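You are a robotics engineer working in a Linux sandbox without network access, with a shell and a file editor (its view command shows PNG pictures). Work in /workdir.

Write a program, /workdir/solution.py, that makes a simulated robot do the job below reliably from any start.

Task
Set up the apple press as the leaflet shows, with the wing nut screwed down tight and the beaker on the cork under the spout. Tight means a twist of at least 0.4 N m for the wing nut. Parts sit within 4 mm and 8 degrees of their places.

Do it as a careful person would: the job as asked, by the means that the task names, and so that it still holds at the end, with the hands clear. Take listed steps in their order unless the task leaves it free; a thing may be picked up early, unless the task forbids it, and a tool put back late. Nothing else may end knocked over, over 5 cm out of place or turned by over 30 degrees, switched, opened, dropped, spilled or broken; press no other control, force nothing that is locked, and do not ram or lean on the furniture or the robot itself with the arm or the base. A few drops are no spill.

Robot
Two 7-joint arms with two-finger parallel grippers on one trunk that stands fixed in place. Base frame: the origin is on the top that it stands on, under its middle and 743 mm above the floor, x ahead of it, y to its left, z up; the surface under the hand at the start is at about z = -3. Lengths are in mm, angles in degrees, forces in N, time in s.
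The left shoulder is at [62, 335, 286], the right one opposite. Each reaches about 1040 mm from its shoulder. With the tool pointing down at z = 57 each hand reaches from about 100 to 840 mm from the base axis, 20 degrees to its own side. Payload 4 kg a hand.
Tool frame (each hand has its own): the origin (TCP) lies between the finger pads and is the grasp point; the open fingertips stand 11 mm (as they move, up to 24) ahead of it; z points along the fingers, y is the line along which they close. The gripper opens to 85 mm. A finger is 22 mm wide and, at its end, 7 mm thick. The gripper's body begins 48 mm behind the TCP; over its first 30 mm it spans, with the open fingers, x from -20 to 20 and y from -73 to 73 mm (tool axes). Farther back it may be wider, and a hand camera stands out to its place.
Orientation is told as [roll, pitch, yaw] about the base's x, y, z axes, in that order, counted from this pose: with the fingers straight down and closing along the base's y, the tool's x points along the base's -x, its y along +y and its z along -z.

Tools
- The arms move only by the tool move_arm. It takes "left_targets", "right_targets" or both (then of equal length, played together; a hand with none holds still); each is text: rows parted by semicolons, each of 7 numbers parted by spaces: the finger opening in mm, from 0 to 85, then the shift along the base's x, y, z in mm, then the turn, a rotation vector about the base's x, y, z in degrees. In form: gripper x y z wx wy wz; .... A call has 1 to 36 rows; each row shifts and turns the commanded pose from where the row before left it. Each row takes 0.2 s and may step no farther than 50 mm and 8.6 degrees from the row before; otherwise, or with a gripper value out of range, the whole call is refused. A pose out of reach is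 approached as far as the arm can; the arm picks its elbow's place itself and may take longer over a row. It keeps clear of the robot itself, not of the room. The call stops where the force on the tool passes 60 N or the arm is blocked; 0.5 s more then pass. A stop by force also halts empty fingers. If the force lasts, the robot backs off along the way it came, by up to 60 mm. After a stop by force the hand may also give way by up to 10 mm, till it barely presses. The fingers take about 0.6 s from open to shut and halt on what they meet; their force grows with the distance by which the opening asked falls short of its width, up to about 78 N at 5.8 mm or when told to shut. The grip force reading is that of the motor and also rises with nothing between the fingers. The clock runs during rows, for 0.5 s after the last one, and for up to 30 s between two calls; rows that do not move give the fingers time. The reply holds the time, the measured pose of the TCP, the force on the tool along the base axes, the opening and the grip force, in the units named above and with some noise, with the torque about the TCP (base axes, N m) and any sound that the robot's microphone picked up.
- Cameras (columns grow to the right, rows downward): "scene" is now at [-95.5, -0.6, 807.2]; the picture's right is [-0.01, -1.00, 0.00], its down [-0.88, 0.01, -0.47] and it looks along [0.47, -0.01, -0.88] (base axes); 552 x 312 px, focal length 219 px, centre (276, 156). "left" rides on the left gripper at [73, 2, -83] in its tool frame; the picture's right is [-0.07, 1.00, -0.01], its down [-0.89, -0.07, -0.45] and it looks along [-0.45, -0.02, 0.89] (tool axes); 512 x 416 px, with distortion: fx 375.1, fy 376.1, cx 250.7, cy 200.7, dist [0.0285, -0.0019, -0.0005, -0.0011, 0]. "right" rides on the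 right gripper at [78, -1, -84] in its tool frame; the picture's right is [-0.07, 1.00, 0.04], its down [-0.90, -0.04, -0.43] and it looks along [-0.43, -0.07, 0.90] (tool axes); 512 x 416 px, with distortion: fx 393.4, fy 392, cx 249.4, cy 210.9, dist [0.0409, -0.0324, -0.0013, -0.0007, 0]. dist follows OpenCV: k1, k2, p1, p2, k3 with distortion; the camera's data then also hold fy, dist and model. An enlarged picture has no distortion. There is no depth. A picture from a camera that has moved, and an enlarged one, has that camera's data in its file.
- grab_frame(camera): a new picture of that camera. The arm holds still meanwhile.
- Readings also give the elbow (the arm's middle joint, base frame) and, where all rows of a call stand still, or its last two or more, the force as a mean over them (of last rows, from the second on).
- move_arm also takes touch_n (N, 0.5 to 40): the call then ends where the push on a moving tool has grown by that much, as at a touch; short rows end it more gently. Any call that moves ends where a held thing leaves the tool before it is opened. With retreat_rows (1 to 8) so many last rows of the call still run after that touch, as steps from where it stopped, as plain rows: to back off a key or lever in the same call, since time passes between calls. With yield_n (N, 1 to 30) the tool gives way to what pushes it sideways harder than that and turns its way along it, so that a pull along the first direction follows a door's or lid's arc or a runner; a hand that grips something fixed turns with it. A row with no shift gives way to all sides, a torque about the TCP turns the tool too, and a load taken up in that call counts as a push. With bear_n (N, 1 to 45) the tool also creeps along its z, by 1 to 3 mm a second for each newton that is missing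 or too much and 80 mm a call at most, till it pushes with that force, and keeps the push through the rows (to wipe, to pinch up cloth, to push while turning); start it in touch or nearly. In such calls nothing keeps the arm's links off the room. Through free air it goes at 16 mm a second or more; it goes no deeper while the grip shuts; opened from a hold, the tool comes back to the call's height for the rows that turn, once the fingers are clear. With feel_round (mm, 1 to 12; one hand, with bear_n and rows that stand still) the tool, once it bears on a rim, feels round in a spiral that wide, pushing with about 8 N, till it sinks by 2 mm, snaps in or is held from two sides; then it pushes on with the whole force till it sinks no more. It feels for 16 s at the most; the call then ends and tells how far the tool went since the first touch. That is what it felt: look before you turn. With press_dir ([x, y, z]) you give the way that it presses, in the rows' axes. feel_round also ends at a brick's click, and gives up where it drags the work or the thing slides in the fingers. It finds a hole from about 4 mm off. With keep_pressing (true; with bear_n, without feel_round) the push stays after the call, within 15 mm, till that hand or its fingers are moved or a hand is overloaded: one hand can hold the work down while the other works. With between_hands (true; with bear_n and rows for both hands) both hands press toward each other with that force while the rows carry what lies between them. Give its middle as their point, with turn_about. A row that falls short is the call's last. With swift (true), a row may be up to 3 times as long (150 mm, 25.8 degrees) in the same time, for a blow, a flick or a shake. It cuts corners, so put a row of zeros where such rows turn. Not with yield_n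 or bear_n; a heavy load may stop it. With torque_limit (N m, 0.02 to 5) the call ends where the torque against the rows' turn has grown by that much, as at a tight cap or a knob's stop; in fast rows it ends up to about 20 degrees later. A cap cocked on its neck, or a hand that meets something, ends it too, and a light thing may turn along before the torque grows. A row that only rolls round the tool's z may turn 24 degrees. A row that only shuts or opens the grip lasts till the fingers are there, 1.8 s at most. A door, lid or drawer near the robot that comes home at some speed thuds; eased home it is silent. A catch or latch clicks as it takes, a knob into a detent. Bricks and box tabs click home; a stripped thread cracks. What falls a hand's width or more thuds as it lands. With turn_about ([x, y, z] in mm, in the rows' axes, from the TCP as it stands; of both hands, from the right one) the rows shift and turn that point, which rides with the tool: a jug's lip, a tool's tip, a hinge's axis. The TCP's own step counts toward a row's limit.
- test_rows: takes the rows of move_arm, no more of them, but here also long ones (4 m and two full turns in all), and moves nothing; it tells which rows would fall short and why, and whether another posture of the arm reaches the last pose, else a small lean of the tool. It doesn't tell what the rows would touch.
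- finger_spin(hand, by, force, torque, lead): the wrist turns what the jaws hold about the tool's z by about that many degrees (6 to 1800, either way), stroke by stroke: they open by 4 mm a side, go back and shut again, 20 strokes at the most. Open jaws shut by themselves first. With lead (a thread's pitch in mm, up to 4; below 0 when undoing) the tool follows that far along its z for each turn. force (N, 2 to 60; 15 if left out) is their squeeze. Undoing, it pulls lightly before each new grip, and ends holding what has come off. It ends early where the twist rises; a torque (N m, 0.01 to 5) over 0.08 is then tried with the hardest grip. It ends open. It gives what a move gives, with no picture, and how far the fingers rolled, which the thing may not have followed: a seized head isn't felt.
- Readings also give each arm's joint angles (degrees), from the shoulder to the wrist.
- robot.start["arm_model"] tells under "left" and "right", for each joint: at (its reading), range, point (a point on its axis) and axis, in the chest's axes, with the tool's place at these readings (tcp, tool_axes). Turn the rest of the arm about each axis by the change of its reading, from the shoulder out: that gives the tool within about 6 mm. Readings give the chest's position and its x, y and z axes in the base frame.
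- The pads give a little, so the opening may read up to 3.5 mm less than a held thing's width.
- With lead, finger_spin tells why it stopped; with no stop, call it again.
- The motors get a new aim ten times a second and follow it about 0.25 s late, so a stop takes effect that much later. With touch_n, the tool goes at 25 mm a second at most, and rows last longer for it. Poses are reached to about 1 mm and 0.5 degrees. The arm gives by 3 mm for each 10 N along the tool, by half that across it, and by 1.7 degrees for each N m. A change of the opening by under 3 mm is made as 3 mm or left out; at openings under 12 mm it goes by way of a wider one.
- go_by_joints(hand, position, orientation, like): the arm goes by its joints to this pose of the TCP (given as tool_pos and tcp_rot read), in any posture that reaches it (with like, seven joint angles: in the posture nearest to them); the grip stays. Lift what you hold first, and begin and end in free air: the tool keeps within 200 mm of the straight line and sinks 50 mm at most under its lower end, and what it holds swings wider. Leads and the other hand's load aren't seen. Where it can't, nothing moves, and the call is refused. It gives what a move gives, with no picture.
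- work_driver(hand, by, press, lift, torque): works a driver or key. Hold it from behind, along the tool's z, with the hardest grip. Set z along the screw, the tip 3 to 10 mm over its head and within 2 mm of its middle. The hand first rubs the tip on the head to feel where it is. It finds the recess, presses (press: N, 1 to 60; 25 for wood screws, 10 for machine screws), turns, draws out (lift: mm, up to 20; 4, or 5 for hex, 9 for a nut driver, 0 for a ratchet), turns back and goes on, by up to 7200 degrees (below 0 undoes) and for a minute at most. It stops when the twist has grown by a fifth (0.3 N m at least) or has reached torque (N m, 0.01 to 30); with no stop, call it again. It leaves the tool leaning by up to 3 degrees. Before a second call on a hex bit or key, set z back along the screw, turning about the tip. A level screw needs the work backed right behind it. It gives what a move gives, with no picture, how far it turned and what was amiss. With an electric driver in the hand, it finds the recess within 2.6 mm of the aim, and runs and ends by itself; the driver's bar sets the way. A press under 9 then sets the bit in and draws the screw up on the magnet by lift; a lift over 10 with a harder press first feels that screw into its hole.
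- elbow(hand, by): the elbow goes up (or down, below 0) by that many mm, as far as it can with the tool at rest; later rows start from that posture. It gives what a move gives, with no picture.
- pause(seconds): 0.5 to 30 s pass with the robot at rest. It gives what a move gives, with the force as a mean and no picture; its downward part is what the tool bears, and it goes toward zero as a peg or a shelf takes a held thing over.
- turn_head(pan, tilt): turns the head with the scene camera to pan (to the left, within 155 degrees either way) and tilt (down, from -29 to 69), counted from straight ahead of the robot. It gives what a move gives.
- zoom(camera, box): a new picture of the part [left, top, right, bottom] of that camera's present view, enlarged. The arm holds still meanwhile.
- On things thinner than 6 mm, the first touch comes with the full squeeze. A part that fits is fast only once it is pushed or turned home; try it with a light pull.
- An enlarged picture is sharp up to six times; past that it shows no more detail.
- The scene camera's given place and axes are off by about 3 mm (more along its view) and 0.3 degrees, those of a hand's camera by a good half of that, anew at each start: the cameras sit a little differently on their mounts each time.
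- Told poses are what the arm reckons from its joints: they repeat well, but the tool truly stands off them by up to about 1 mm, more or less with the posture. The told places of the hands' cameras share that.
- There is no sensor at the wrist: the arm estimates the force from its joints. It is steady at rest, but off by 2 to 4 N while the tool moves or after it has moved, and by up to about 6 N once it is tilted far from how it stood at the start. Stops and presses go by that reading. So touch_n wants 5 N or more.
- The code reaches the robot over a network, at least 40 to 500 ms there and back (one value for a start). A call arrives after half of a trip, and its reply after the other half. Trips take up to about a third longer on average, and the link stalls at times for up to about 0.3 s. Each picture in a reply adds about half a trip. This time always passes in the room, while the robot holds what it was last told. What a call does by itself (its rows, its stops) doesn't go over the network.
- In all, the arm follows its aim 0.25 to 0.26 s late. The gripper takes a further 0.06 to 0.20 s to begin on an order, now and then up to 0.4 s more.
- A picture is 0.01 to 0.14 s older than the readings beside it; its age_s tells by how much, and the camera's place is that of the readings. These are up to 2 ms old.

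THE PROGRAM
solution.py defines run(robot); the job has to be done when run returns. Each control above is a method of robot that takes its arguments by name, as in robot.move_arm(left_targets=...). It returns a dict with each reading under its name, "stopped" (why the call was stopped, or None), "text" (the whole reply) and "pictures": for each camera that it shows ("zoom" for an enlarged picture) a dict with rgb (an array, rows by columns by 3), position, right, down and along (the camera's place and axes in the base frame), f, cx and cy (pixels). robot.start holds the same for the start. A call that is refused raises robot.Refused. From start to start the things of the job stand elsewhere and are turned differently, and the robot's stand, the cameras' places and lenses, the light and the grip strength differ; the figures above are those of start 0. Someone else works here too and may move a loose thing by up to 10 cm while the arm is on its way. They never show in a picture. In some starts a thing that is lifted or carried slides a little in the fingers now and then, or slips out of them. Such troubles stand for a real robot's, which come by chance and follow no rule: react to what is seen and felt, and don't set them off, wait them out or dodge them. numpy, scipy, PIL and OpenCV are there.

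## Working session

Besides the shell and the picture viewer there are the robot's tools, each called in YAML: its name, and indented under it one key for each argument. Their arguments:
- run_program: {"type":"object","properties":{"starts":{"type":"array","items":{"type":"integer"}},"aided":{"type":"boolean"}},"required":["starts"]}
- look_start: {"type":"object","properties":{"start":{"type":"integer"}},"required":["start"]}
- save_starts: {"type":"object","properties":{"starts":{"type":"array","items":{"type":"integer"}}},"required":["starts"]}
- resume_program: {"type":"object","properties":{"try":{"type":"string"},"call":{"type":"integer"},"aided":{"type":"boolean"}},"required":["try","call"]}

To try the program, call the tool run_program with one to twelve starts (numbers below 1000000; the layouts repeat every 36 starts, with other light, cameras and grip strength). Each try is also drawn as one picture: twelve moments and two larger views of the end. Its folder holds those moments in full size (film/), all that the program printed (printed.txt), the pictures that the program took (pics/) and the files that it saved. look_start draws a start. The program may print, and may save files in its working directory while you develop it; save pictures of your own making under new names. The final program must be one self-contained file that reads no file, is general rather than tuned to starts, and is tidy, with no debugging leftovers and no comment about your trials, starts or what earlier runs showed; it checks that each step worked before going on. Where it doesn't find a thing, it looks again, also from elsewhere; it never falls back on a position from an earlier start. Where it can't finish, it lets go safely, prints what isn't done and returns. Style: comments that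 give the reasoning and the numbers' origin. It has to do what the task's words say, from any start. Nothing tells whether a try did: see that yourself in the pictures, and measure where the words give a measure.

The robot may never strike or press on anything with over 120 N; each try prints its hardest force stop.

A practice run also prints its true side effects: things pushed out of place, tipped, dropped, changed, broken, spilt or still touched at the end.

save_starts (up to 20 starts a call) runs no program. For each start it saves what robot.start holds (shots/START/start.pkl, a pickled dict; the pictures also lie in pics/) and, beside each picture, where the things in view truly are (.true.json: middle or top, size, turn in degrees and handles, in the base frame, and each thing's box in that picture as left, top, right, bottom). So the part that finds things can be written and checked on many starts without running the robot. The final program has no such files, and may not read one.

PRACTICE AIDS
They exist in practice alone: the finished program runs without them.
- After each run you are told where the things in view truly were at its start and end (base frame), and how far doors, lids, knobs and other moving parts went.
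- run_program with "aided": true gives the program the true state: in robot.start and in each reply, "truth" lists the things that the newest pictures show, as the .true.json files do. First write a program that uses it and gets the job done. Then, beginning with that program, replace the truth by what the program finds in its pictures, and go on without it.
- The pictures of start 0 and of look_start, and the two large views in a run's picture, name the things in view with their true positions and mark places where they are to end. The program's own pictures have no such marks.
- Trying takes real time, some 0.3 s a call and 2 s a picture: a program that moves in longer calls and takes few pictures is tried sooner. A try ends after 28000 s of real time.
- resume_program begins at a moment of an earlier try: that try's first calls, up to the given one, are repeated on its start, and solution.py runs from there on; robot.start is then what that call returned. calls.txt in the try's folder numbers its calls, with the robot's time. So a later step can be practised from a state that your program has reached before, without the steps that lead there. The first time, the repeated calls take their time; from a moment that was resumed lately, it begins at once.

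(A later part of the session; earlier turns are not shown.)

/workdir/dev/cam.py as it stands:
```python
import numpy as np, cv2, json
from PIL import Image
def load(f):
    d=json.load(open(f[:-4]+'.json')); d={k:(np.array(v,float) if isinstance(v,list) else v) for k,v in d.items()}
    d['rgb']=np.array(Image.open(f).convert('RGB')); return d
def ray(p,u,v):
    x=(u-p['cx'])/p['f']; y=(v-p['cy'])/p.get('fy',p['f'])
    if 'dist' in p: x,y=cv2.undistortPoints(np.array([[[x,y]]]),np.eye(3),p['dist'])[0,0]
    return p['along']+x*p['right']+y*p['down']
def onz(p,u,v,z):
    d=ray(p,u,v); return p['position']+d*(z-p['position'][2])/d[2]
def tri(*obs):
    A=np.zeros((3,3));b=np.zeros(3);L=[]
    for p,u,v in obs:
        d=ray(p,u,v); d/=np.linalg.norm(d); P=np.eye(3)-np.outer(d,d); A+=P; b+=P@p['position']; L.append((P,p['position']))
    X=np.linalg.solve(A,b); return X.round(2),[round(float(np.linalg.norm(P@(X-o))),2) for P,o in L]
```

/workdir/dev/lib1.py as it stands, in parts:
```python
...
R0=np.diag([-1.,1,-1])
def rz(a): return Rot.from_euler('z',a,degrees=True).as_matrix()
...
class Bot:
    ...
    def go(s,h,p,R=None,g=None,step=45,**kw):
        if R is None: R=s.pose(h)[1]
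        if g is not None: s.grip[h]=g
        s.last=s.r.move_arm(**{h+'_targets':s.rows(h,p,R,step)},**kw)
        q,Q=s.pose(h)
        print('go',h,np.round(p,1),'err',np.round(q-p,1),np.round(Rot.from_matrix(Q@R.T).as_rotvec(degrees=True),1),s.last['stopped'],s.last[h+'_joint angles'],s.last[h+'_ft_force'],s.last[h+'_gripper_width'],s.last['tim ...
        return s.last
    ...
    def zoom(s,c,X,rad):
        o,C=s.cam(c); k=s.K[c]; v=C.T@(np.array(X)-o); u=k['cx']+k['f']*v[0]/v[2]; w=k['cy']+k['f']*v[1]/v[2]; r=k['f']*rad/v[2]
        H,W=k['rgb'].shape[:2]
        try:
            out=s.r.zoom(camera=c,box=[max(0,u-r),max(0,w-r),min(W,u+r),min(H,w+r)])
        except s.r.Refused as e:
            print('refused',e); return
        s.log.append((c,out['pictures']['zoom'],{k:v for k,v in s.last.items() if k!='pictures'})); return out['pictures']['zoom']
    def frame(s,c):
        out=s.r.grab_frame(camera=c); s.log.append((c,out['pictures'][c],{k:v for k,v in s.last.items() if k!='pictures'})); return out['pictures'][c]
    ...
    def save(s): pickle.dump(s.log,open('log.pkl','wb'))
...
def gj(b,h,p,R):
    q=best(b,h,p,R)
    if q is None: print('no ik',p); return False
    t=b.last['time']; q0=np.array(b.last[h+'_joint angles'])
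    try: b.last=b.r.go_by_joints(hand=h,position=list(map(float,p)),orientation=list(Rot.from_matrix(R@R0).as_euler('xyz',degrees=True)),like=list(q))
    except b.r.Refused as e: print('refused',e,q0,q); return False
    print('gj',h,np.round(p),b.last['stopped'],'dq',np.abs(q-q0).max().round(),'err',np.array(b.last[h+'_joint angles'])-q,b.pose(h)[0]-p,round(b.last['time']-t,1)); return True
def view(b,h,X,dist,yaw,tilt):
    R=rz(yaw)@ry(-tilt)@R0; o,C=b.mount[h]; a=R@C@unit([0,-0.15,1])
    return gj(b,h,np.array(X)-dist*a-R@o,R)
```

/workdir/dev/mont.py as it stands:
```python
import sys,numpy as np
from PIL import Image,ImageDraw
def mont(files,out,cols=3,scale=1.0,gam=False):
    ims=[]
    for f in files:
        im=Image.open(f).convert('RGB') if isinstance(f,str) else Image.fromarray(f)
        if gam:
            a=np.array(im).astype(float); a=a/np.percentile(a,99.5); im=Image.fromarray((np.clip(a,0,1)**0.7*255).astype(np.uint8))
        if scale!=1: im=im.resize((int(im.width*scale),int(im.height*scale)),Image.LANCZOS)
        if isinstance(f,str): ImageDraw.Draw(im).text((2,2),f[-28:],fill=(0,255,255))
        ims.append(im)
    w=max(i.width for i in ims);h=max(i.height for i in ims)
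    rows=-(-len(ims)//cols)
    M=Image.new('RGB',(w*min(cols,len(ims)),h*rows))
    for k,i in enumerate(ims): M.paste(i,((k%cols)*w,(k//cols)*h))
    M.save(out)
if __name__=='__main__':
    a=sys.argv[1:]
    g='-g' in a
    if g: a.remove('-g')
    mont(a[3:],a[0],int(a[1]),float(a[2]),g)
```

View /workdir/dev/v.png

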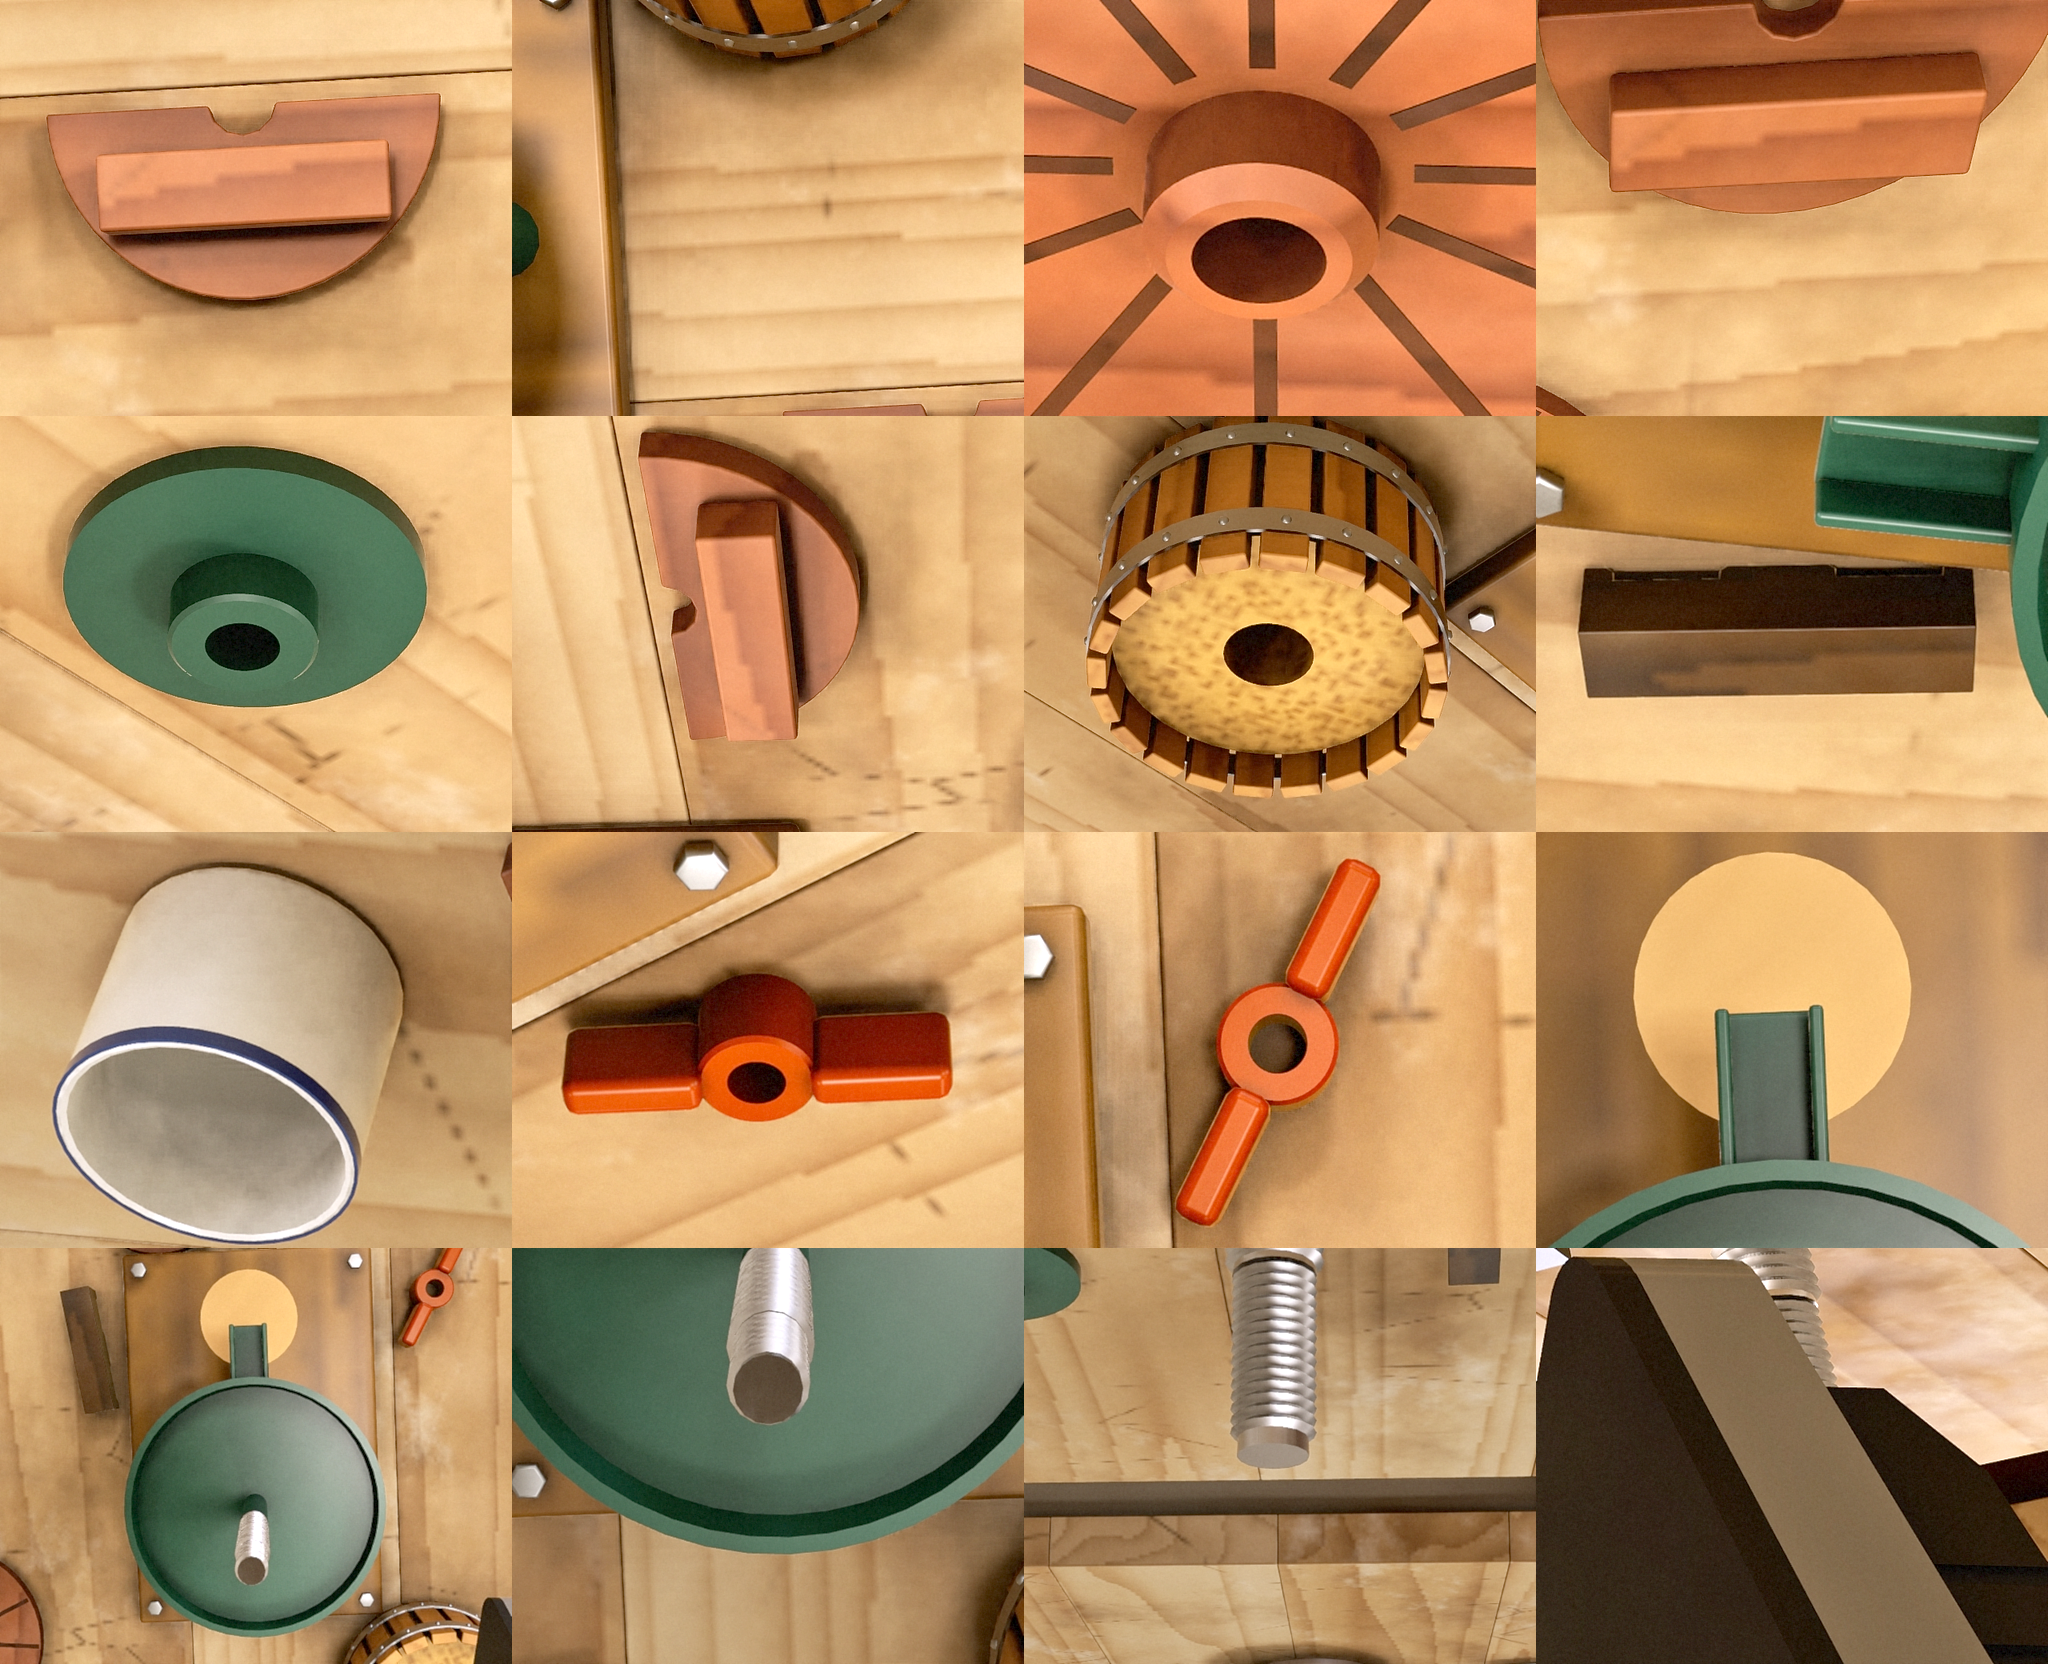

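```bash
mkdir -p /workdir/dev/src; cd /workdir/dev; cat > src/10_geom.py <<'E'
import itertools

import cv2
import numpy as np
from scipy import ndimage
from scipy.spatial.transform import Rotation

# --------------------------------------------------------------------------------------
# Geometry. Lengths are in mm, angles in degrees; a pose is a 4 x 4 matrix.
# --------------------------------------------------------------------------------------


def shift(x=0.0, y=0.0, z=0.0):
    pose = np.eye(4)
    pose[:3, 3] = x, y, z
    return pose


def turn(x=0.0, y=0.0, z=0.0):
    """The pose that turns by this rotation vector."""
    pose = np.eye(4)
    pose[:3, :3] = cv2.Rodrigues(np.radians([x, y, z]))[0]
    return pose


def inverse(pose):
    return np.linalg.inv(pose)


def apply(pose, points):
    return np.asarray(points, float) @ pose[:3, :3].T + pose[:3, 3]


def norm(vectors):
    return np.sqrt(np.sum(np.square(vectors), axis=-1))


def wrap(angle, period=360):
    return (angle + period / 2) % period - period / 2


def yaw_of(pose):
    return np.degrees(np.arctan2(pose[1, 0], pose[0, 0]))


def tilt_of(pose):
    return np.degrees(np.arccos(np.clip(pose[2, 2], -1, 1)))


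def step_between(a, b):
    """The shift and the rotation vector, in base axes, that lead from pose a to pose b."""
    spin = Rotation.from_matrix(b[:3, :3] @ a[:3, :3].T).as_rotvec(degrees=True)
    return b[:3, 3] - a[:3, 3], spin


def stepped(pose, move, spin=(0, 0, 0)):
    """The pose shifted, and turned about its own origin, in base axes."""
    out = turn(*spin) @ pose
    out[:3, 3] = pose[:3, 3] + move
    return out


def slab(start, ray, low, high):
    """The stretch of t over which start + t * ray lies between low and high."""
    ray = np.where(np.abs(ray) < 1e-9, 1e-9, ray)
    a, b = (low - start) / ray, (high - start) / ray
    return np.minimum(a, b), np.maximum(a, b)


def line_samples(a, b):
    """Points along an edge with its direction; the rounded corners are left out."""
    a, b = np.array(a, float), np.array(b, float)
    length = norm(b - a)
    count = int(np.clip(length // 3, 1, 30))
    along = (np.arange(count) + 1.0) / (count + 1)
    return np.c_[a + along[:, None] * (b - a), np.tile((b - a) / length, (count, 1))]


class Box:
    """A solid between two corners."""

    def __init__(self, low, high):
        self.low, self.high = np.minimum(low, high) * 1.0, np.maximum(low, high) * 1.0
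        self.corners = np.array(list(itertools.product(*zip(self.low, self.high))))
        self.rims = np.vstack([line_samples(a, b)
                               for a, b in itertools.combinations(self.corners, 2)
                               if np.count_nonzero(a != b) == 1])

    def edges(self, eye):
        return self.rims

    def distance(self, points):
        out = np.maximum(self.low - points, points - self.high)
        return norm(np.maximum(out, 0)) + np.minimum(out.max(axis=-1), 0)

    def hides(self, points, eye):
        enter, leave = slab(points, eye - points, self.low + GRAZE, self.high - GRAZE)
        return np.maximum(enter.max(axis=1), 0) < np.minimum(leave.min(axis=1), 1)


class Tube:
    """An upright disc or ring; with y_from, only the part beyond that y."""

    def __init__(self, inner, outer, bottom, top, centre=(0, 0), y_from=-1e6):
        self.inner, self.outer, self.bottom, self.top = inner, outer, bottom, top
        self.centre, self.y_from = np.array([*centre, 0.0]), y_from
        rims = []
        for z, radius in itertools.product((bottom, top), (inner, outer)):
            if radius:
                a = np.linspace(0, 2 * np.pi, int(np.clip(2 * radius, 28, 90)), endpoint=False)
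                ring = np.c_[radius * np.cos(a), radius * np.sin(a), 0 * a + z,
                             -np.sin(a), np.cos(a), 0 * a]
                rims.append(ring[ring[:, 1] > y_from])
        if y_from > -outer:
            rims += [line_samples((side * inner, y_from, z), (side * outer, y_from, z))
                     for side in (-1, 1) for z in (bottom, top)]
        self.rims = np.vstack(rims) + np.r_[self.centre, 0, 0, 0]

    def edges(self, eye):
        """The rims, and the two upright lines where the wall turns away from the eye."""
        to_eye = (eye - self.centre)[:2]
        half = np.arccos(min(1.0, self.outer / norm(to_eye)))
        out = [self.rims]
        for a in np.arctan2(to_eye[1], to_eye[0]) + np.array([-half, half]):
            x, y = self.centre[:2] + self.outer * np.array([np.cos(a), np.sin(a)])
            if half > 0.5 and y > self.y_from:
                out.append(line_samples((x, y, self.bottom), (x, y, self.top)))
        return np.vstack(out)

    def distance(self, points):
        radius, z = norm((points - self.centre)[..., :2]), points[..., 2]
        side = np.maximum(radius - self.outer, self.y_from - points[..., 1])
        if self.inner:
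            side = np.maximum(side, self.inner - radius)
        up = np.maximum(self.bottom - z, z - self.top)
        return (np.hypot(np.maximum(side, 0), np.maximum(up, 0))
                + np.minimum(np.maximum(side, up), 0))

    def hides(self, points, eye):
        start, ray = points - self.centre, eye - points
        a = np.sum(ray[:, :2] ** 2, axis=1) + 1e-9
        b = np.sum(ray[:, :2] * start[:, :2], axis=1)
        c = np.sum(start[:, :2] ** 2, axis=1)

        def within(radius):
            root = np.sqrt(np.maximum(b * b - a * (c - radius ** 2), 0))
            return (-b - root) / a, (-b + root) / a

        spans = np.array([slab(start[:, 2], ray[:, 2], self.bottom + GRAZE, self.top - GRAZE),
                          slab(start[:, 1], ray[:, 1], self.y_from + GRAZE, 1e6),
                          within(self.outer - GRAZE)])
        enter = np.maximum(spans[:, 0].max(axis=0), 0)
        leave = np.minimum(spans[:, 1].min(axis=0), 1)
        bore = within(self.inner and self.inner + GRAZE)
        return (enter < leave) & ((enter < bore[0]) | (leave > bore[1]))


GRAZE = 0.05   # a line of sight may graze a solid this deep, so that no edge hides itself
E
cat > meas.py <<'E'
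exec(open('/workdir/dev/src/10_geom.py').read())
import pickle
from mont import mont
np.set_printoptions(suppress=True,precision=2,linewidth=170)
def proj(p,X,d=0):
    v=(X-p['position']-d)@np.c_[p['right'],p['down'],p['along']]
    return v[:,:2]/v[:,2:]*p['f']+[p['cx']-.5,p['cy']-.5]
def measure(views,model,par,fixed=(),sig=(8,6,4,3,2,2,1.5,1.5),offs=1.0):
    names=[k for k in par if k not in fixed]; x=np.r_[[par[k] for k in names],np.zeros(3*len(views))].astype(float); x0=x.copy()
    def pts(x,k):
        d=dict(par); d.update(zip(names,x)); S=model(type('P',(),d)); T=shift(d['x'],d['y'],d['z'])@turn(0,0,d.get('yaw',0))
        eye=apply(inverse(T),views[k]['position']); E=np.vstack([s.edges(eye) for s in S]); o=x[len(names)+3*k:][:3]
        return proj(views[k],apply(T,E[:,:3]),o),proj(views[k],apply(T,E[:,:3]+E[:,3:]),o),S,E,eye
    ims=[cv2.GaussianBlur(np.log(v['rgb'].astype(np.float32)+15),(0,0),1) for v in views]
    for sg in sig:
        A=[];B=[];out=[]
        for k,v in enumerate(views):
            u,u2,S,E,eye=pts(x,k); t=u2-u; t/=norm(t)[:,None]; n=t[:,::-1]*[1,-1]
            ok=~np.any([s.hides(E[:,:3],eye) for s in S],0)&(u>4).all(1)&(u<np.array(v['rgb'].shape[1::-1])-4).all(1)
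            d=np.arange(-3*sg,3*sg+.1,.25); q=(u[:,None]+n[:,None]*d[:,None]).astype(np.float32)
            pr=sum(cv2.remap(ims[k],q+(t[:,None]*j).astype(np.float32),None,cv2.INTER_LINEAR,borderMode=cv2.BORDER_REPLICATE) for j in (-2,0,2))/3
            g=norm(ndimage.gaussian_filter1d(pr,2,axis=1,order=1))*4
            sc=(g>=ndimage.maximum_filter1d(g,5,axis=1))*g/(g+.03)*np.exp(-d**2/2/sg**2); i=sc.argmax(1); r=d[i]; gg=g[np.arange(len(g)),i]
            w=ok*(gg>.015)*sc.max(1)/(1+(r/(sg/2))**2)
            J=np.zeros((len(u),len(x)))
            for j in list(range(len(names)))+[len(names)+3*k+m for m in range(3)]:
                for e in (1e-4,-1e-4):
                    y=x.copy(); y[j]+=e; uu=pts(y,k)[0]
                    if len(uu)==len(u) and np.abs(uu-u).max()<.1: J[:,j]=((uu-u)*n).sum(1)/e; break
            A.append(J*np.sqrt(w)[:,None]);B.append(r*np.sqrt(w))
            im=(255*(v['rgb']/v['rgb'].max())**.7).astype(np.uint8).copy()
            for p_,w_ in zip(u[ok],w[ok]): cv2.circle(im,tuple(np.round(p_).astype(int)),1,(0,255,255) if w_>.15 else (255,0,255),-1)
            out.append(im)
        pw=np.r_[np.full(len(names),.1),np.full(3*len(views),1/offs)]
        x+=np.linalg.lstsq(np.vstack(A+[np.diag(pw)]),np.r_[np.concatenate(B),pw*(x0-x)],rcond=None)[0]
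    print({k:round(float(v),2) for k,v in zip(names,x)},x[len(names):].round(1)); return out
A=[l[1] for l in pickle.load(open('../runs/007_start8/log.pkl','rb'))]
B=[l[1] for l in pickle.load(open('../runs/008_start8/log.pkl','rb'))]
E
python3 - <<'E'
from meas import *
from cam import onz,tri
print('top',tri((B[18],769-512,1387-1248),(B[19],1273-1024,1454-1248)))
print('bolts',[onz(B[17],u,v-1248,8) for u,v in ((138,1270),(355,1261),(155,1609),(367,1600))])
print('corner',[onz(B[17],u,v-1248,5) for u,v in ((122,1254),(143,1621),(380,1612))])
o=[]
Z=-6.7
o+=measure([B[0],B[5],B[7],A[2]],lambda p:[Tube(p.ri,p.R,0,p.t,y_from=p.y0),Box((-p.L,p.a,p.t),(p.L,p.b,p.h))],dict(x=351.1,y=241.5,z=Z,yaw=-87,ri=9.1,R=53.1,t=9.1,y0=1.1,L=38.1,a=14.1,b=34.2,h=24.2),fixed=['z'])[1:3]
o+=measure([B[3],B[4],A[0]],lambda p:[Tube(p.rh,p.R,0,p.t),Tube(p.rt,p.rh,p.t,p.h1),Tube(p.ri,p.rt,0,p.h)],dict(x=524,y=156,z=Z,ri=7.1,R=67.1,t=8.1,rh=12.6,rt=10.1,h1=19.2,h=22.1),fixed=['z'],sig=(20,14,10,8,6,4,3,2,2,1.5))[:2]
o+=measure([B[6],B[10],A[6]],lambda p:[Tube(p.rh,p.R,0,p.t),Tube(p.ri,p.rh,p.t,p.h)],dict(x=430,y=473,z=Z,ri=7.6,R=39.1,t=7.1,rh=16.1,h=20.2),fixed=['z'])[:1]
o+=measure([B[13],B[14],A[7]],lambda p:[Tube(p.ri,p.R,0,p.t),Box((p.a,-p.w,p.z0),(p.L,p.w,p.h)),Box((-p.a,-p.w,p.z0),(-p.L,p.w,p.h))],dict(x=187,y=-93,z=Z,yaw=-116,ri=6.3,R=13.1,t=20.1,a=12.1,L=42.2,w=4.6,z0=4.1,h=24.2),fixed=['z'])[:2]
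o+=measure([B[12],A[1]],lambda p:[Tube(p.ri,p.R,0,p.h)],dict(x=425,y=-216,z=Z,ri=25.1,R=28.1,h=52.2),fixed=['z'])[:2]
o+=measure([B[8],A[5]],lambda p:[Tube(p.ri,p.R,0,p.h),Tube(p.rh,p.ri,0,p.t),Tube(p.R,p.Rb,p.a,p.b),Tube(p.R,p.Rb,p.c,p.d)],dict(x=183,y=186,z=Z,ri=55.1,R=61.1,Rb=62.1,h=70.2,rh=15.1,t=54.1,a=8.1,b=15.2,c=52.1,d=59.2),fixed=['z'])
o+=measure([B[11]],lambda p:[Box((-42,-10,p.d),(42,10,20)),Box((-p.a,-10,0),(p.a,10,p.d)),Box((p.b,-10,0),(42,10,p.d)),Box((-p.b,-10,0),(-42,10,p.d))],dict(x=421,y=-49,z=Z,yaw=102,d=3.5,a=12.1,b=36.1),fixed=['z'])
mont(o,'v.png',4,.8)
E
```

```text
top (array([306.28,  46.3 , 238.7 ]), [0.6, 0.6])
bolts [array([ 387.27, -101.57,    8.  ]), array([ 240.43, -109.58,    8.  ]), array([374.13, 131.14,   8.  ]), array([227.17, 122.57,   8.  ])]
corner [array([ 398.77, -112.78,    5.  ]), array([382.91, 140.69,   5.  ]), array([217.42, 131.78,   5.  ])]
{'x': 350.93, 'y': 241.1, 'yaw': -87.04, 'ri': 8.92, 'R': 53.28, 't': 9.29, 'y0': -0.45, 'L': 38.52, 'a': 12.72, 'b': 33.51, 'h': 24.91} [-0.5  0.8 -0.8 -0.4  0.8  1.2  0.3 -0.7  0.2  0.7 -1.   0.2]
{'x': 519.26, 'y': 156.27, 'ri': 7.77, 'R': 66.57, 't': 7.78, 'rh': 11.62, 'rt': 8.01, 'h1': 20.71, 'h': 22.02} [ 0.4  2.5 -1.4 -0.3  0.1 -1.7 -0.1 -2.6  0.6]
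{'x': 429.7, 'y': 472.98, 'ri': 7.35, 'R': 39.54, 't': 5.68, 'rh': 16.1, 'h': 18.97} [-1.2 -0.2 -0.1  0.   0.8 -0.6  1.2 -0.6  0.3]
{'x': 186.6, 'y': -92.58, 'yaw': -115.68, 'ri': 6.43, 'R': 13.1, 't': 17.77, 'a': 12.41, 'L': 43.01, 'w': 4.47, 'z0': 1.17, 'h': 20.34} [ 0.6 -0.6 -0.8 -0.3  0.3  0.4 -0.3  0.3 -0.4]
{'x': 424.17, 'y': -215.63, 'ri': 24.57, 'R': 28.26, 'h': 52.45} [ 0.2  0.7 -0.7 -0.2 -0.7  0.4]
{'x': 181.91, 'y': 186.89, 'ri': 54.96, 'R': 61.0, 'Rb': 61.11, 'h': 68.49, 'rh': 15.21, 't': 52.47, 'a': 5.4, 'b': 14.23, 'c': 50.74, 'd': 56.8} [-0.2  0.2 -0.1  0.2 -0.2  0.1]
{'x': 422.09, 'y': -48.61, 'yaw': 102.06, 'd': 1.87, 'a': 11.69, 'b': 36.03} [-0.  -0.   0.5]
```

View /workdir/dev/v.png

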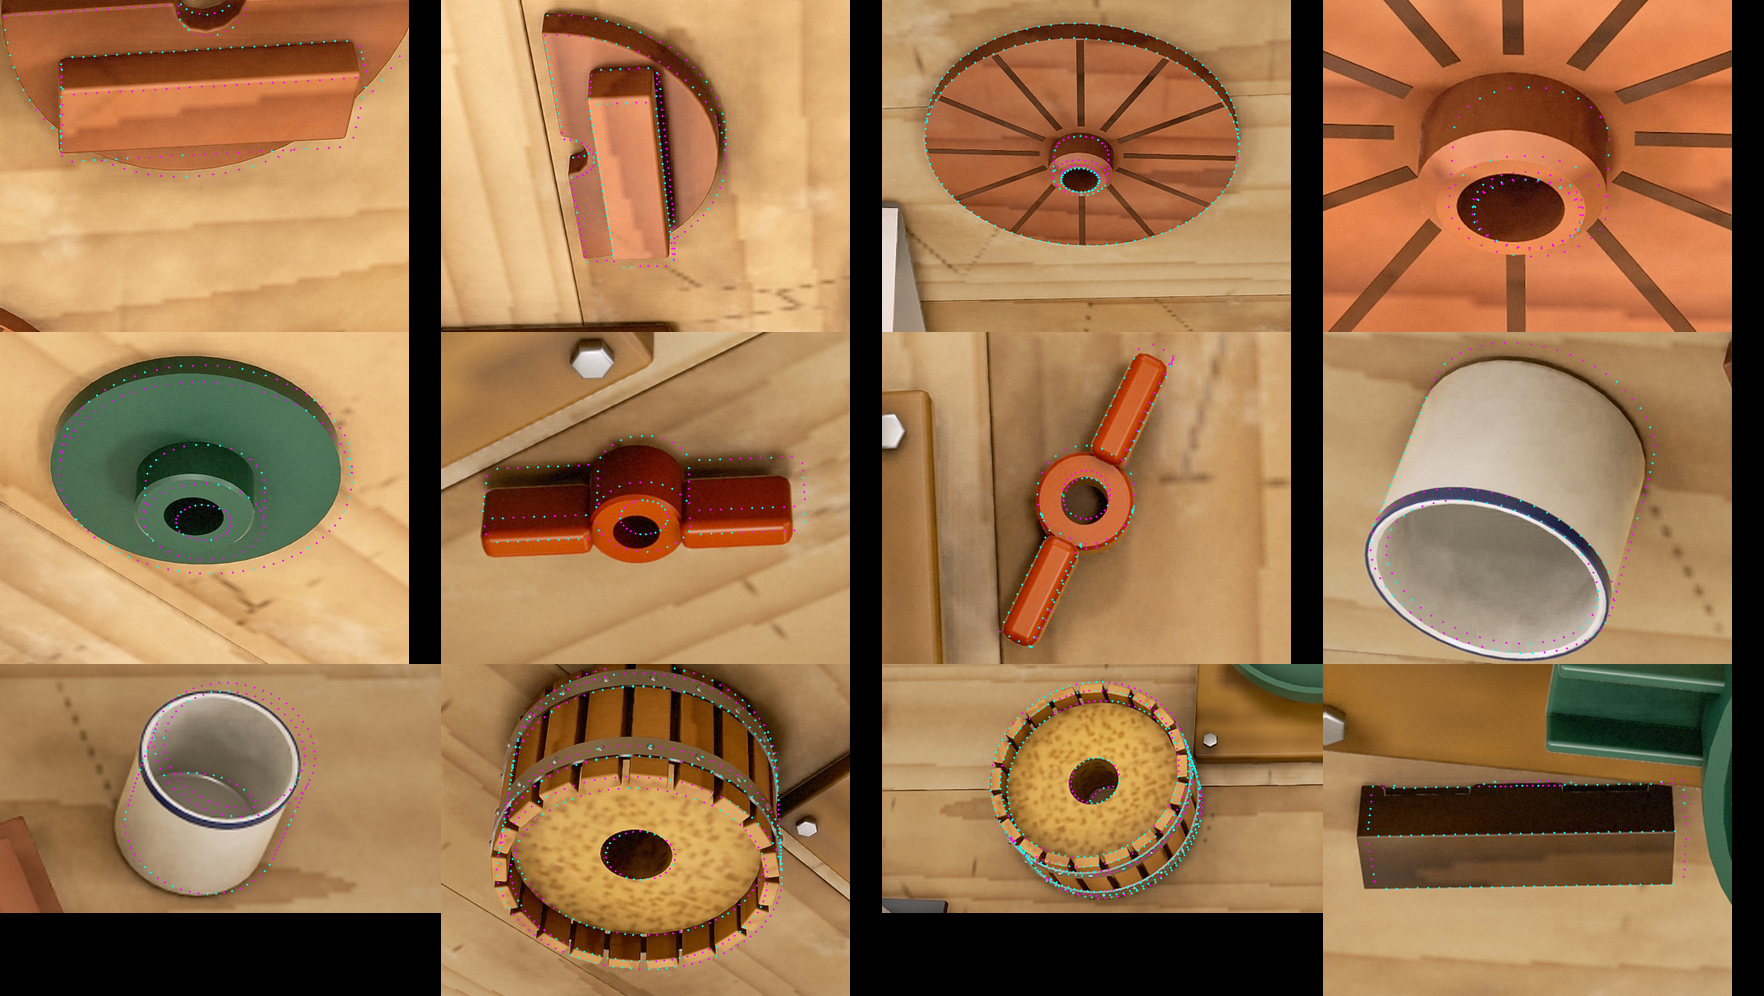

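```bash
cd /workdir/dev; python3 - <<'E'
s=open('meas.py').read()
s=s.replace("    for sg in sig:\n","""    for k,v in enumerate(views):
        u,u2,S,E,eye=pts(x,k); t=u2-u; t/=norm(t)[:,None]; n=t[:,::-1]*[1,-1]
        ok=~np.any([s.hides(E[:,:3],eye) for s in S],0); u=u[ok];n=n[ok]
        d=np.arange(-70,71.); pr=cv2.remap(ims[k],(u[:,None]+n[:,None]*d[:,None]).astype(np.float32),None,cv2.INTER_LINEAR,borderMode=cv2.BORDER_REPLICATE)
        g=norm(ndimage.gaussian_filter1d(pr,1,axis=1,order=1)); g=ndimage.gaussian_filter1d(g/(g+.06),1.5,axis=1)
        D=np.mgrid[-44:45,-44:45].reshape(2,-1).T; sc=g[np.arange(len(u)),np.round(D@n.T).astype(int)+70].sum(1); D=D[sc.argmax()]
        dep=(np.array([par['x'],par['y'],par['z']])-v['position'])@v['along']
        x[len(names)+3*k:][:3]=-(D[0]*v['right']+D[1]*v['down'])*dep/v['f']
    for sg in sig:
""").replace("sig=(8,6,4,3,2,2,1.5,1.5),offs=1.0","sig=(5,5,4,4,3,3,2,2,1.5,1.5),offs=2.0")
open('meas.py','w').write(s)
E
python3 - <<'E'
from meas import *
o=[]
Z=-6.7
o+=measure([B[0],B[5],B[7],A[2]],lambda p:[Tube(p.ri,p.R,0,p.t,y_from=p.y0),Box((-p.L,p.a,p.t),(p.L,p.b,p.h))],dict(x=351.1,y=241.5,z=Z,yaw=-87,ri=9.1,R=53.01,t=9.1,y0=1.1,L=38.1,a=14.1,b=34.2,h=24.2),fixed=['z','R'])[1:3]
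o+=measure([B[3],B[4],A[0]],lambda p:[Tube(p.rh,p.R,0,p.t),Tube(0,p.rh,p.t,p.h1),Tube(p.ri,p.rt,p.h1,p.h)],dict(x=524,y=156,z=Z,ri=7.6,R=67.01,t=7.1,rh=13.6,rt=10.6,h1=19.2,h=22.3),fixed=['z','R'])[1:2]
o+=measure([B[6],B[10],A[6]],lambda p:[Tube(p.rh,p.R,0,p.t),Tube(p.ri,p.rh,p.t,p.h)],dict(x=430,y=473,z=Z,ri=7.6,R=39.01,t=7.1,rh=16.1,h=20.2),fixed=['z','R'])[:1]
o+=measure([B[13],B[14],A[7]],lambda p:[Tube(p.ri,p.R,0,p.t),Box((p.a,-p.w,p.z0),(p.L,p.w,p.h)),Box((-p.a,-p.w,p.z0),(-p.L,p.w,p.h))],dict(x=187,y=-93,z=Z,yaw=-116,ri=6.3,R=13.01,t=18.1,a=12.1,L=42.2,w=4.6,z0=4.1,h=23.2),fixed=['z','R'])[:2]
o+=measure([B[12],A[1]],lambda p:[Tube(p.ri,p.R,0,p.h)],dict(x=425,y=-216,z=Z,ri=25.1,R=28.01,h=52.2),fixed=['z','R'])[:1]
o+=measure([B[8],A[5]],lambda p:[Tube(p.ri,p.R,0,p.h),Tube(p.rh,p.ri,0,p.t),Tube(p.R,p.Rb,p.a,p.b),Tube(p.R,p.Rb,p.c,p.d)],dict(x=183,y=186,z=Z,ri=55.1,R=61.1,Rb=62.1,h=70.2,rh=15.1,t=54.1,a=8.1,b=15.2,c=52.1,d=59.2),fixed=['z'])[:1]
o+=measure([B[11]],lambda p:[Box((-42,-10,p.d),(42,10,20)),Box((-p.a,-10,0),(p.a,10,p.d)),Box((p.b,-10,0),(42,10,p.d)),Box((-p.b,-10,0),(-42,10,p.d))],dict(x=421,y=-49,z=Z,yaw=102,d=3.5,a=12.1,b=36.1),fixed=['z'])
def press(p): return [Box((p.x0,-p.w,0),(p.x1,p.w,p.t)),Tube(0,p.rc,p.t,p.t+.3,centre=(p.cx,0)),Tube(p.ri,p.R,p.z0,p.z1),Tube(0,p.ri,p.z0,p.zf),Tube(0,p.rs,p.zf,p.zs),Tube(0,p.rt,p.zs,p.zt),Tube(0,p.rp,p.zt,p.zp),
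   Box((p.R,-p.sw,p.s0),(p.sl,p.sw,p.s1)),Box((p.R,p.si,p.s1),(p.sl,p.sw,p.s2)),Box((p.R,-p.si,p.s1),(p.sl,-p.sw,p.s2))]
o+=measure([A[8],A[9],A[14],B[16],B[17],B[18],B[19]],press,dict(x=306.3,y=46.3,z=Z,yaw=-86.7,x0=-90.1,x1=165.2,w=85.1,t=12.1,rc=32.1,cx=118,ri=71.1,R=76.1,z0=76.1,z1=93.2,zf=81.2,rs=7.1,zs=211.5,rt=6.1,zt=241.6,rp=5.1,zp=245.4,sw=11.1,s0=72.1,s1=76,s2=87,sl=106,si=8.1),fixed=['z'],sig=(8,8,6,6,5,5,4,4,3,3,2,2,1.5,1.5))
mont(o,'v.png',4,.8)
E
```

```text
{'x': 349.64, 'y': 241.51, 'yaw': -87.06, 'ri': 9.04, 't': 9.19, 'y0': 1.09, 'L': 38.03, 'a': 14.62, 'b': 34.17, 'h': 22.46} [ 0.6  2.7  1.7  0.3  2.4  1.   1.4 -1.4  0.4 -1.9 -3.3  5.7]
{'x': 521.53, 'y': 155.66, 'ri': 7.9, 't': 7.82, 'rh': 13.97, 'rt': 10.96, 'h1': 18.79, 'h': 21.84} [ 0.6  2.1  0.4  1.1  2.1 -0.1 -1.6 -4.2  5.4]
{'x': 429.8, 'y': 471.92, 'ri': 7.89, 't': 5.91, 'rh': 15.87, 'h': 19.93} [-0.8  2.9  0.3  1.5  1.3 -2.4 -0.6 -4.4  5.9]
{'x': 186.41, 'y': -89.77, 'yaw': -115.35, 'ri': 6.28, 't': 18.76, 'a': 12.33, 'L': 41.32, 'w': 4.36, 'z0': 4.68, 'h': 22.54} [ 0.8 -0.2 -2.8 -0.9  1.2 -0.8  0.3 -1.1  2.1]
{'x': 426.85, 'y': -215.0, 'ri': 25.88, 'h': 50.75} [-0.5  3.  -1.8  0.4 -3.1  7.5]
{'x': 182.31, 'y': 189.22, 'ri': 54.57, 'R': 61.03, 'Rb': 61.33, 'h': 69.15, 'rh': 15.53, 't': 53.33, 'a': 6.07, 'b': 15.9, 'c': 48.09, 'd': 57.98} [-0.9 -1.3 -2.   0.9  1.2  2.2]
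{'x': 422.99, 'y': -51.38, 'yaw': 102.05, 'd': 4.18, 'a': 12.09, 'b': 35.94} [-0.1  0.1  0.9]
{'x': 305.88, 'y': 47.39, 'yaw': -86.97, 'x0': -89.42, 'x1': 163.76, 'w': 83.97, 't': 12.97, 'rc': 32.92, 'cx': 117.45, 'ri': 70.55, 'R': 74.66, 'z0': 76.7, 'z1': 93.32, 'zf': 81.49, 'rs': 6.81, 'zs': 214.24, 'rt': 5.65, 'zt': 239.03, 'rp': 4.81, 'zp': 241.87, 'sw': 10.94, 's0': 74.56, 's1': 74.58, 's2': 86.47, 'sl': 105.81, 'si': 8.36} [ 1.1 -1.6  3.7  1.1 -1.6  3.8  0.5  0.3 -2.1  0.4  0.  -1.8  0.4  0.1 -2.1  0.2  1.5 -6.6 -3.8  1.2  1.3]
```

View /workdir/dev/v.png

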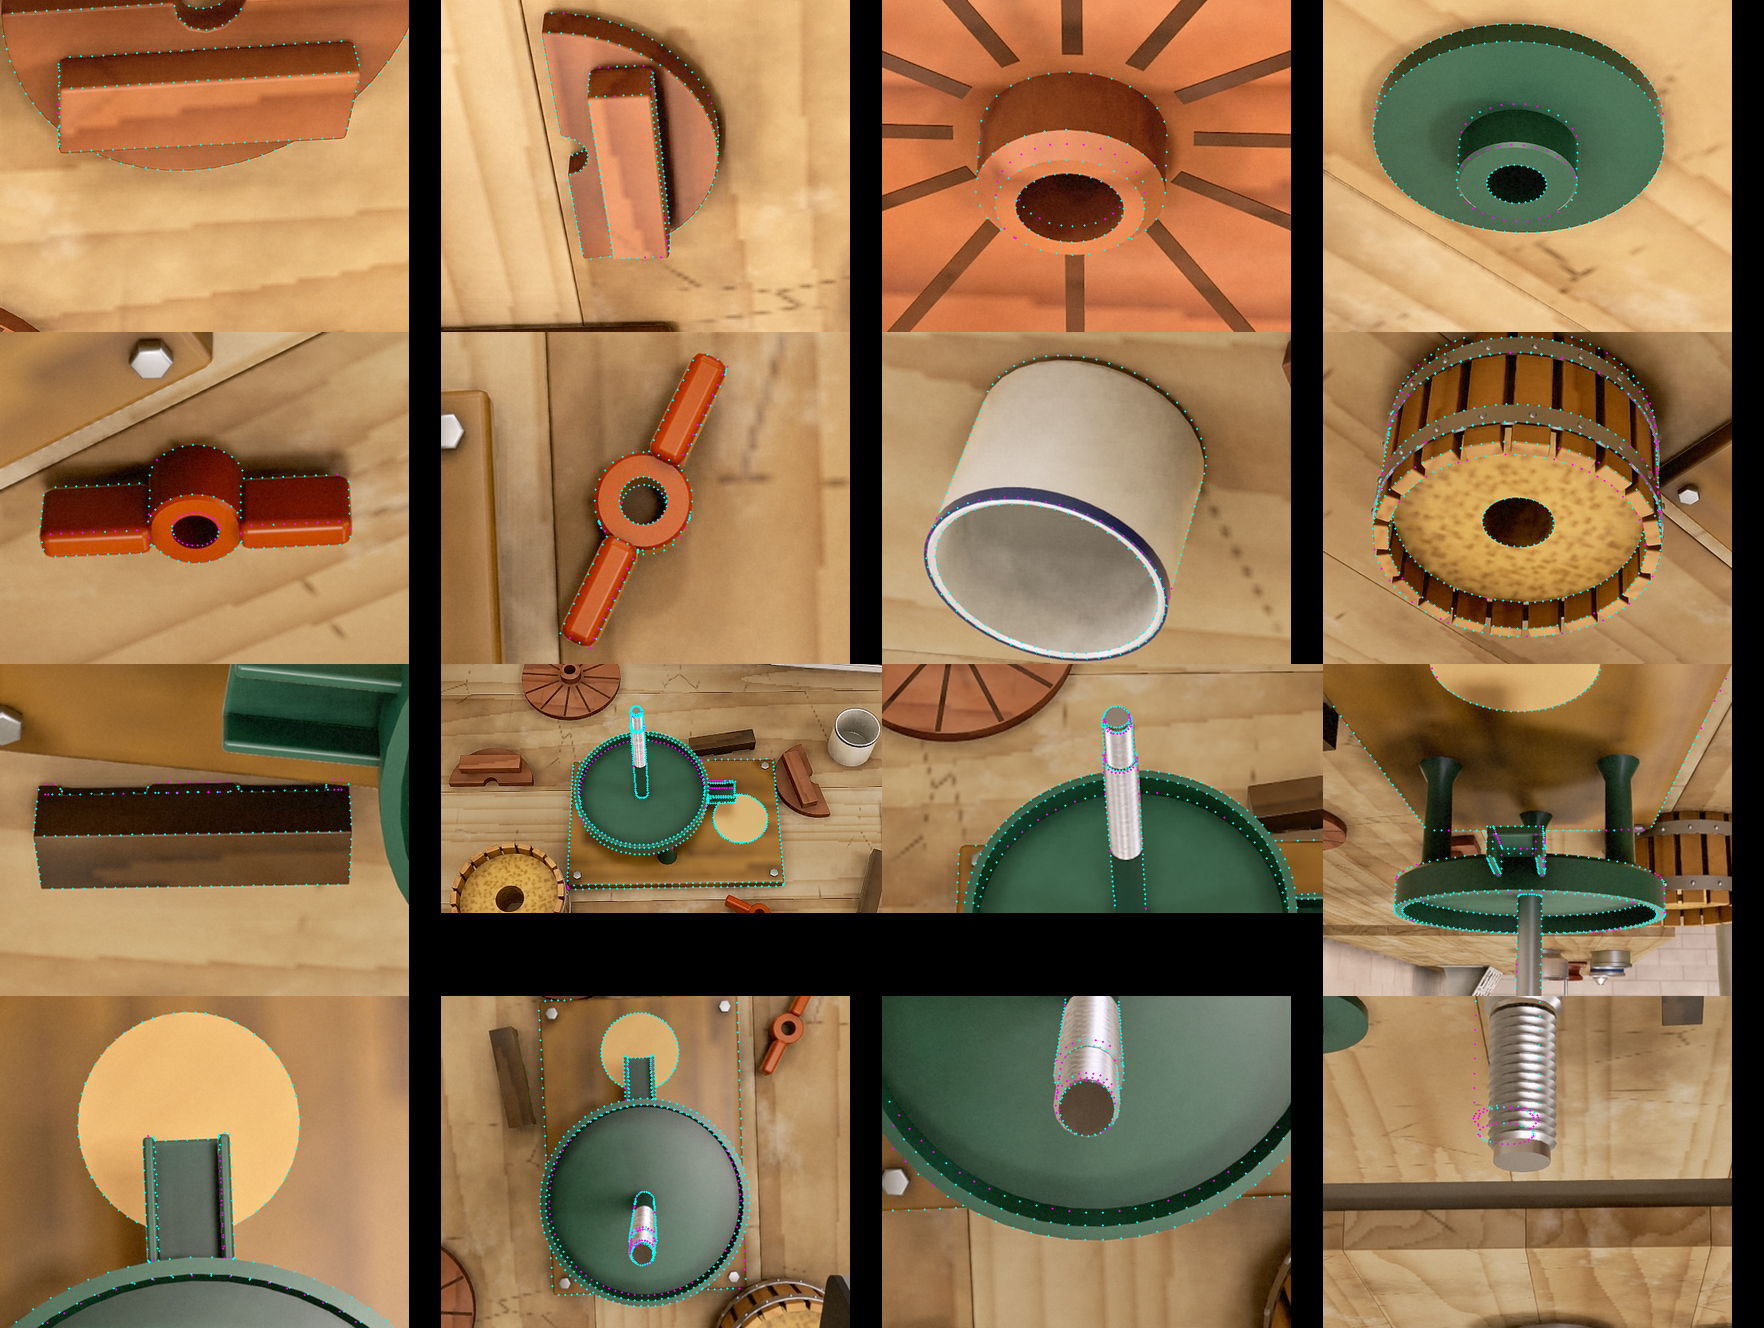

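```bash
cd /workdir; cat dev/lib1.py - > solution.py <<'E'
def run(robot):
    b=Bot(robot)
    gj(b,'left',np.array([400,250,280.]),R0)
    view(b,'right',[400,250,400],520,90,66)
    b.zoom('right',[400,250,400],150)
    gj(b,'left',np.array([400,250,280.]),rz(90)@R0)
    b.zoom('right',[400,250,400],150)
    b.frame('right')
    view(b,'right',[-50,0,250],600,150,55); b.frame('right')
    view(b,'left',[-50,0,200],550,-110,30); b.frame('left')
    view(b,'left',[-50,0,600],550,-120,75); b.frame('left')
    gj(b,'left',np.array([400,450,280.]),R0)
    gj(b,'right',np.array([350,-550,330.]),R0)
    for g in (85,40,20):
        b.go('left',[400,450,280],g=g); b.go('left',[400,450,280]); 
        p,R=b.pose('left'); b.zoom('left',p+R@[0,0,12],g/2+10)
    for pan,tilt in ((0,25),(70,30),(-70,30),(155,40)):
        b.last=robot.turn_head(pan=pan,tilt=tilt); print(b.last['pictures'].keys()); p=b.frame('scene'); print(p['position'])
    b.save()
E
```

```text
(no output)
```

run_program:
  starts: [8]
  aided: true

```text
start 8: the program ran to its end; ended at 52 s after 29 calls; force stops 0; side effects: none; picture: runs/009_start8/film.png
truly, at the start (base frame, mm): drain board middle [524.0, 156.0, 4.0], turned 88.0 degrees; press basket middle [183.0, 186.0, 28.0], turned 114.0 degrees; half-moon plate middle [367.0, -144.0, 5.0], turned 18.0 degrees; half-moon plate middle [378.0, 243.0, 5.0], turned -87.0 degrees; notched block middle [236.0, 405.0, 3.0], turned 95.0 degrees; notched block middle [421.0, -49.0, 3.0], turned 102.0 degrees; notched block middle [131.0, -206.0, 3.0], turned 56.0 degrees; notched block middle [231.0, -228.0, 3.0], turned 163.0 degrees; pressure plate middle [430.0, 473.0, 3.0], turned 174.0 degrees; enamel beaker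 middle [425.0, -216.0, 19.0], turned 35.0 degrees; wing nut middle [187.0, -93.0, 5.0], turned -116.0 degrees; press leaflet middle [646.0, -135.0, 119.0], turned -93.0 degrees
truly, at the end (base frame, mm): notched block middle [131.0, -206.0, 3.0], turned 56.0 degrees; notched block middle [231.0, -228.0, 3.0], turned 163.0 degrees; enamel beaker middle [425.0, -216.0, 19.0], turned 35.0 degrees; wing nut middle [187.0, -93.0, 5.0], turned -116.0 degrees
gj left [400. 250. 280.] None dq 54.0 err [-0.3 -0.1 -0.7  0.   0.4 -0.2 -0.2] [ 0.   0.  -0.1] 3.3
gj right [ 399. -154.  523.] None dq 210.0 err [ 0.8  0.   0.9 -0.1 -0.   0.1  0.3] [0.4 0.2 0.3] 11.4
gj left [400. 250. 280.] None dq 88.0 err [-3.  -0.  -3.5 -0.1  0.5 -0.1 -0.4] [ 0.1  0.2 -0.2] 5.5
no ik [ 337.  -225.2  475.7]
gj left [ 68. 256. 554.] None dq 99.0 err [ 0.4 -0.   0.1 -0.1  0.1  0.1 -0.1] [ 0.5 -0.  -0.3] 6.0
no ik [195.2 376.9 652.1]
gj left [400. 450. 280.] None dq 65.0 err [-0.2 -0.1 -0.1  0.  -0.1 -0.   0.2] [-0.3  0.3 -0.4] 4.4
gj right [ 350. -550.  330.] None dq 64.0 err [-3.2 -0.  -3.7 -0.3  0.6  0.3 -0.7] [-0.4 -0.8  0.3] 4.0
go left [400 450 280] err [-0.2  0.  -0.2] [0. 0. 0.] None [107.7, -57.0, 66.2, 103.2, 51.5, 101.7, 137.9] [-1.0, -2.0, 0.6] 85.3 35.5
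go left [400 450 280] err [-0.2  0.  -0.2] [0. 0. 0.] None [107.7, -57.0, 66.2, 103.2, 51.5, 101.6, 137.9] [-0.9, -1.9, 0.6] 85.3 36.4
go left [400 450 280] err [ 0.7 -0.2  0.7] [0. 0. 0.] None [107.8, -56.9, 66.2, 103.0, 51.5, 101.7, 137.9] [0.2, -2.1, -0.1] 40.0 37.8
go left [400 450 280] err [-0.4  0.1 -0.1] [0. 0. 0.] None [107.7, -57.0, 66.2, 103.3, 51.5, 101.6, 137.8] [0.1, -2.0, -0.3] 40.0 38.6
go left [400 450 280] err [-0.3  0.  -0.1] [0. 0. 0.] None [107.7, -57.0, 66.2, 103.3, 51.5, 101.6, 137.8] [0.1, -2.0, -0.2] 20.2 39.9
go left [400 450 280] err [ 0.7  0.1 -0.6] [0. 0. 0.] None [107.8, -57.0, 66.3, 103.1, 51.6, 101.6, 137.9] [0.5, -1.8, -0.3] 20.2 40.8
dict_keys([])
[-67.9  -0.  859.3]
dict_keys([])
[-129.    85.1  851.4]
dict_keys([])
[-129.1  -85.   851.4]
dict_keys([])
[-236.9   36.6  835.9]
```

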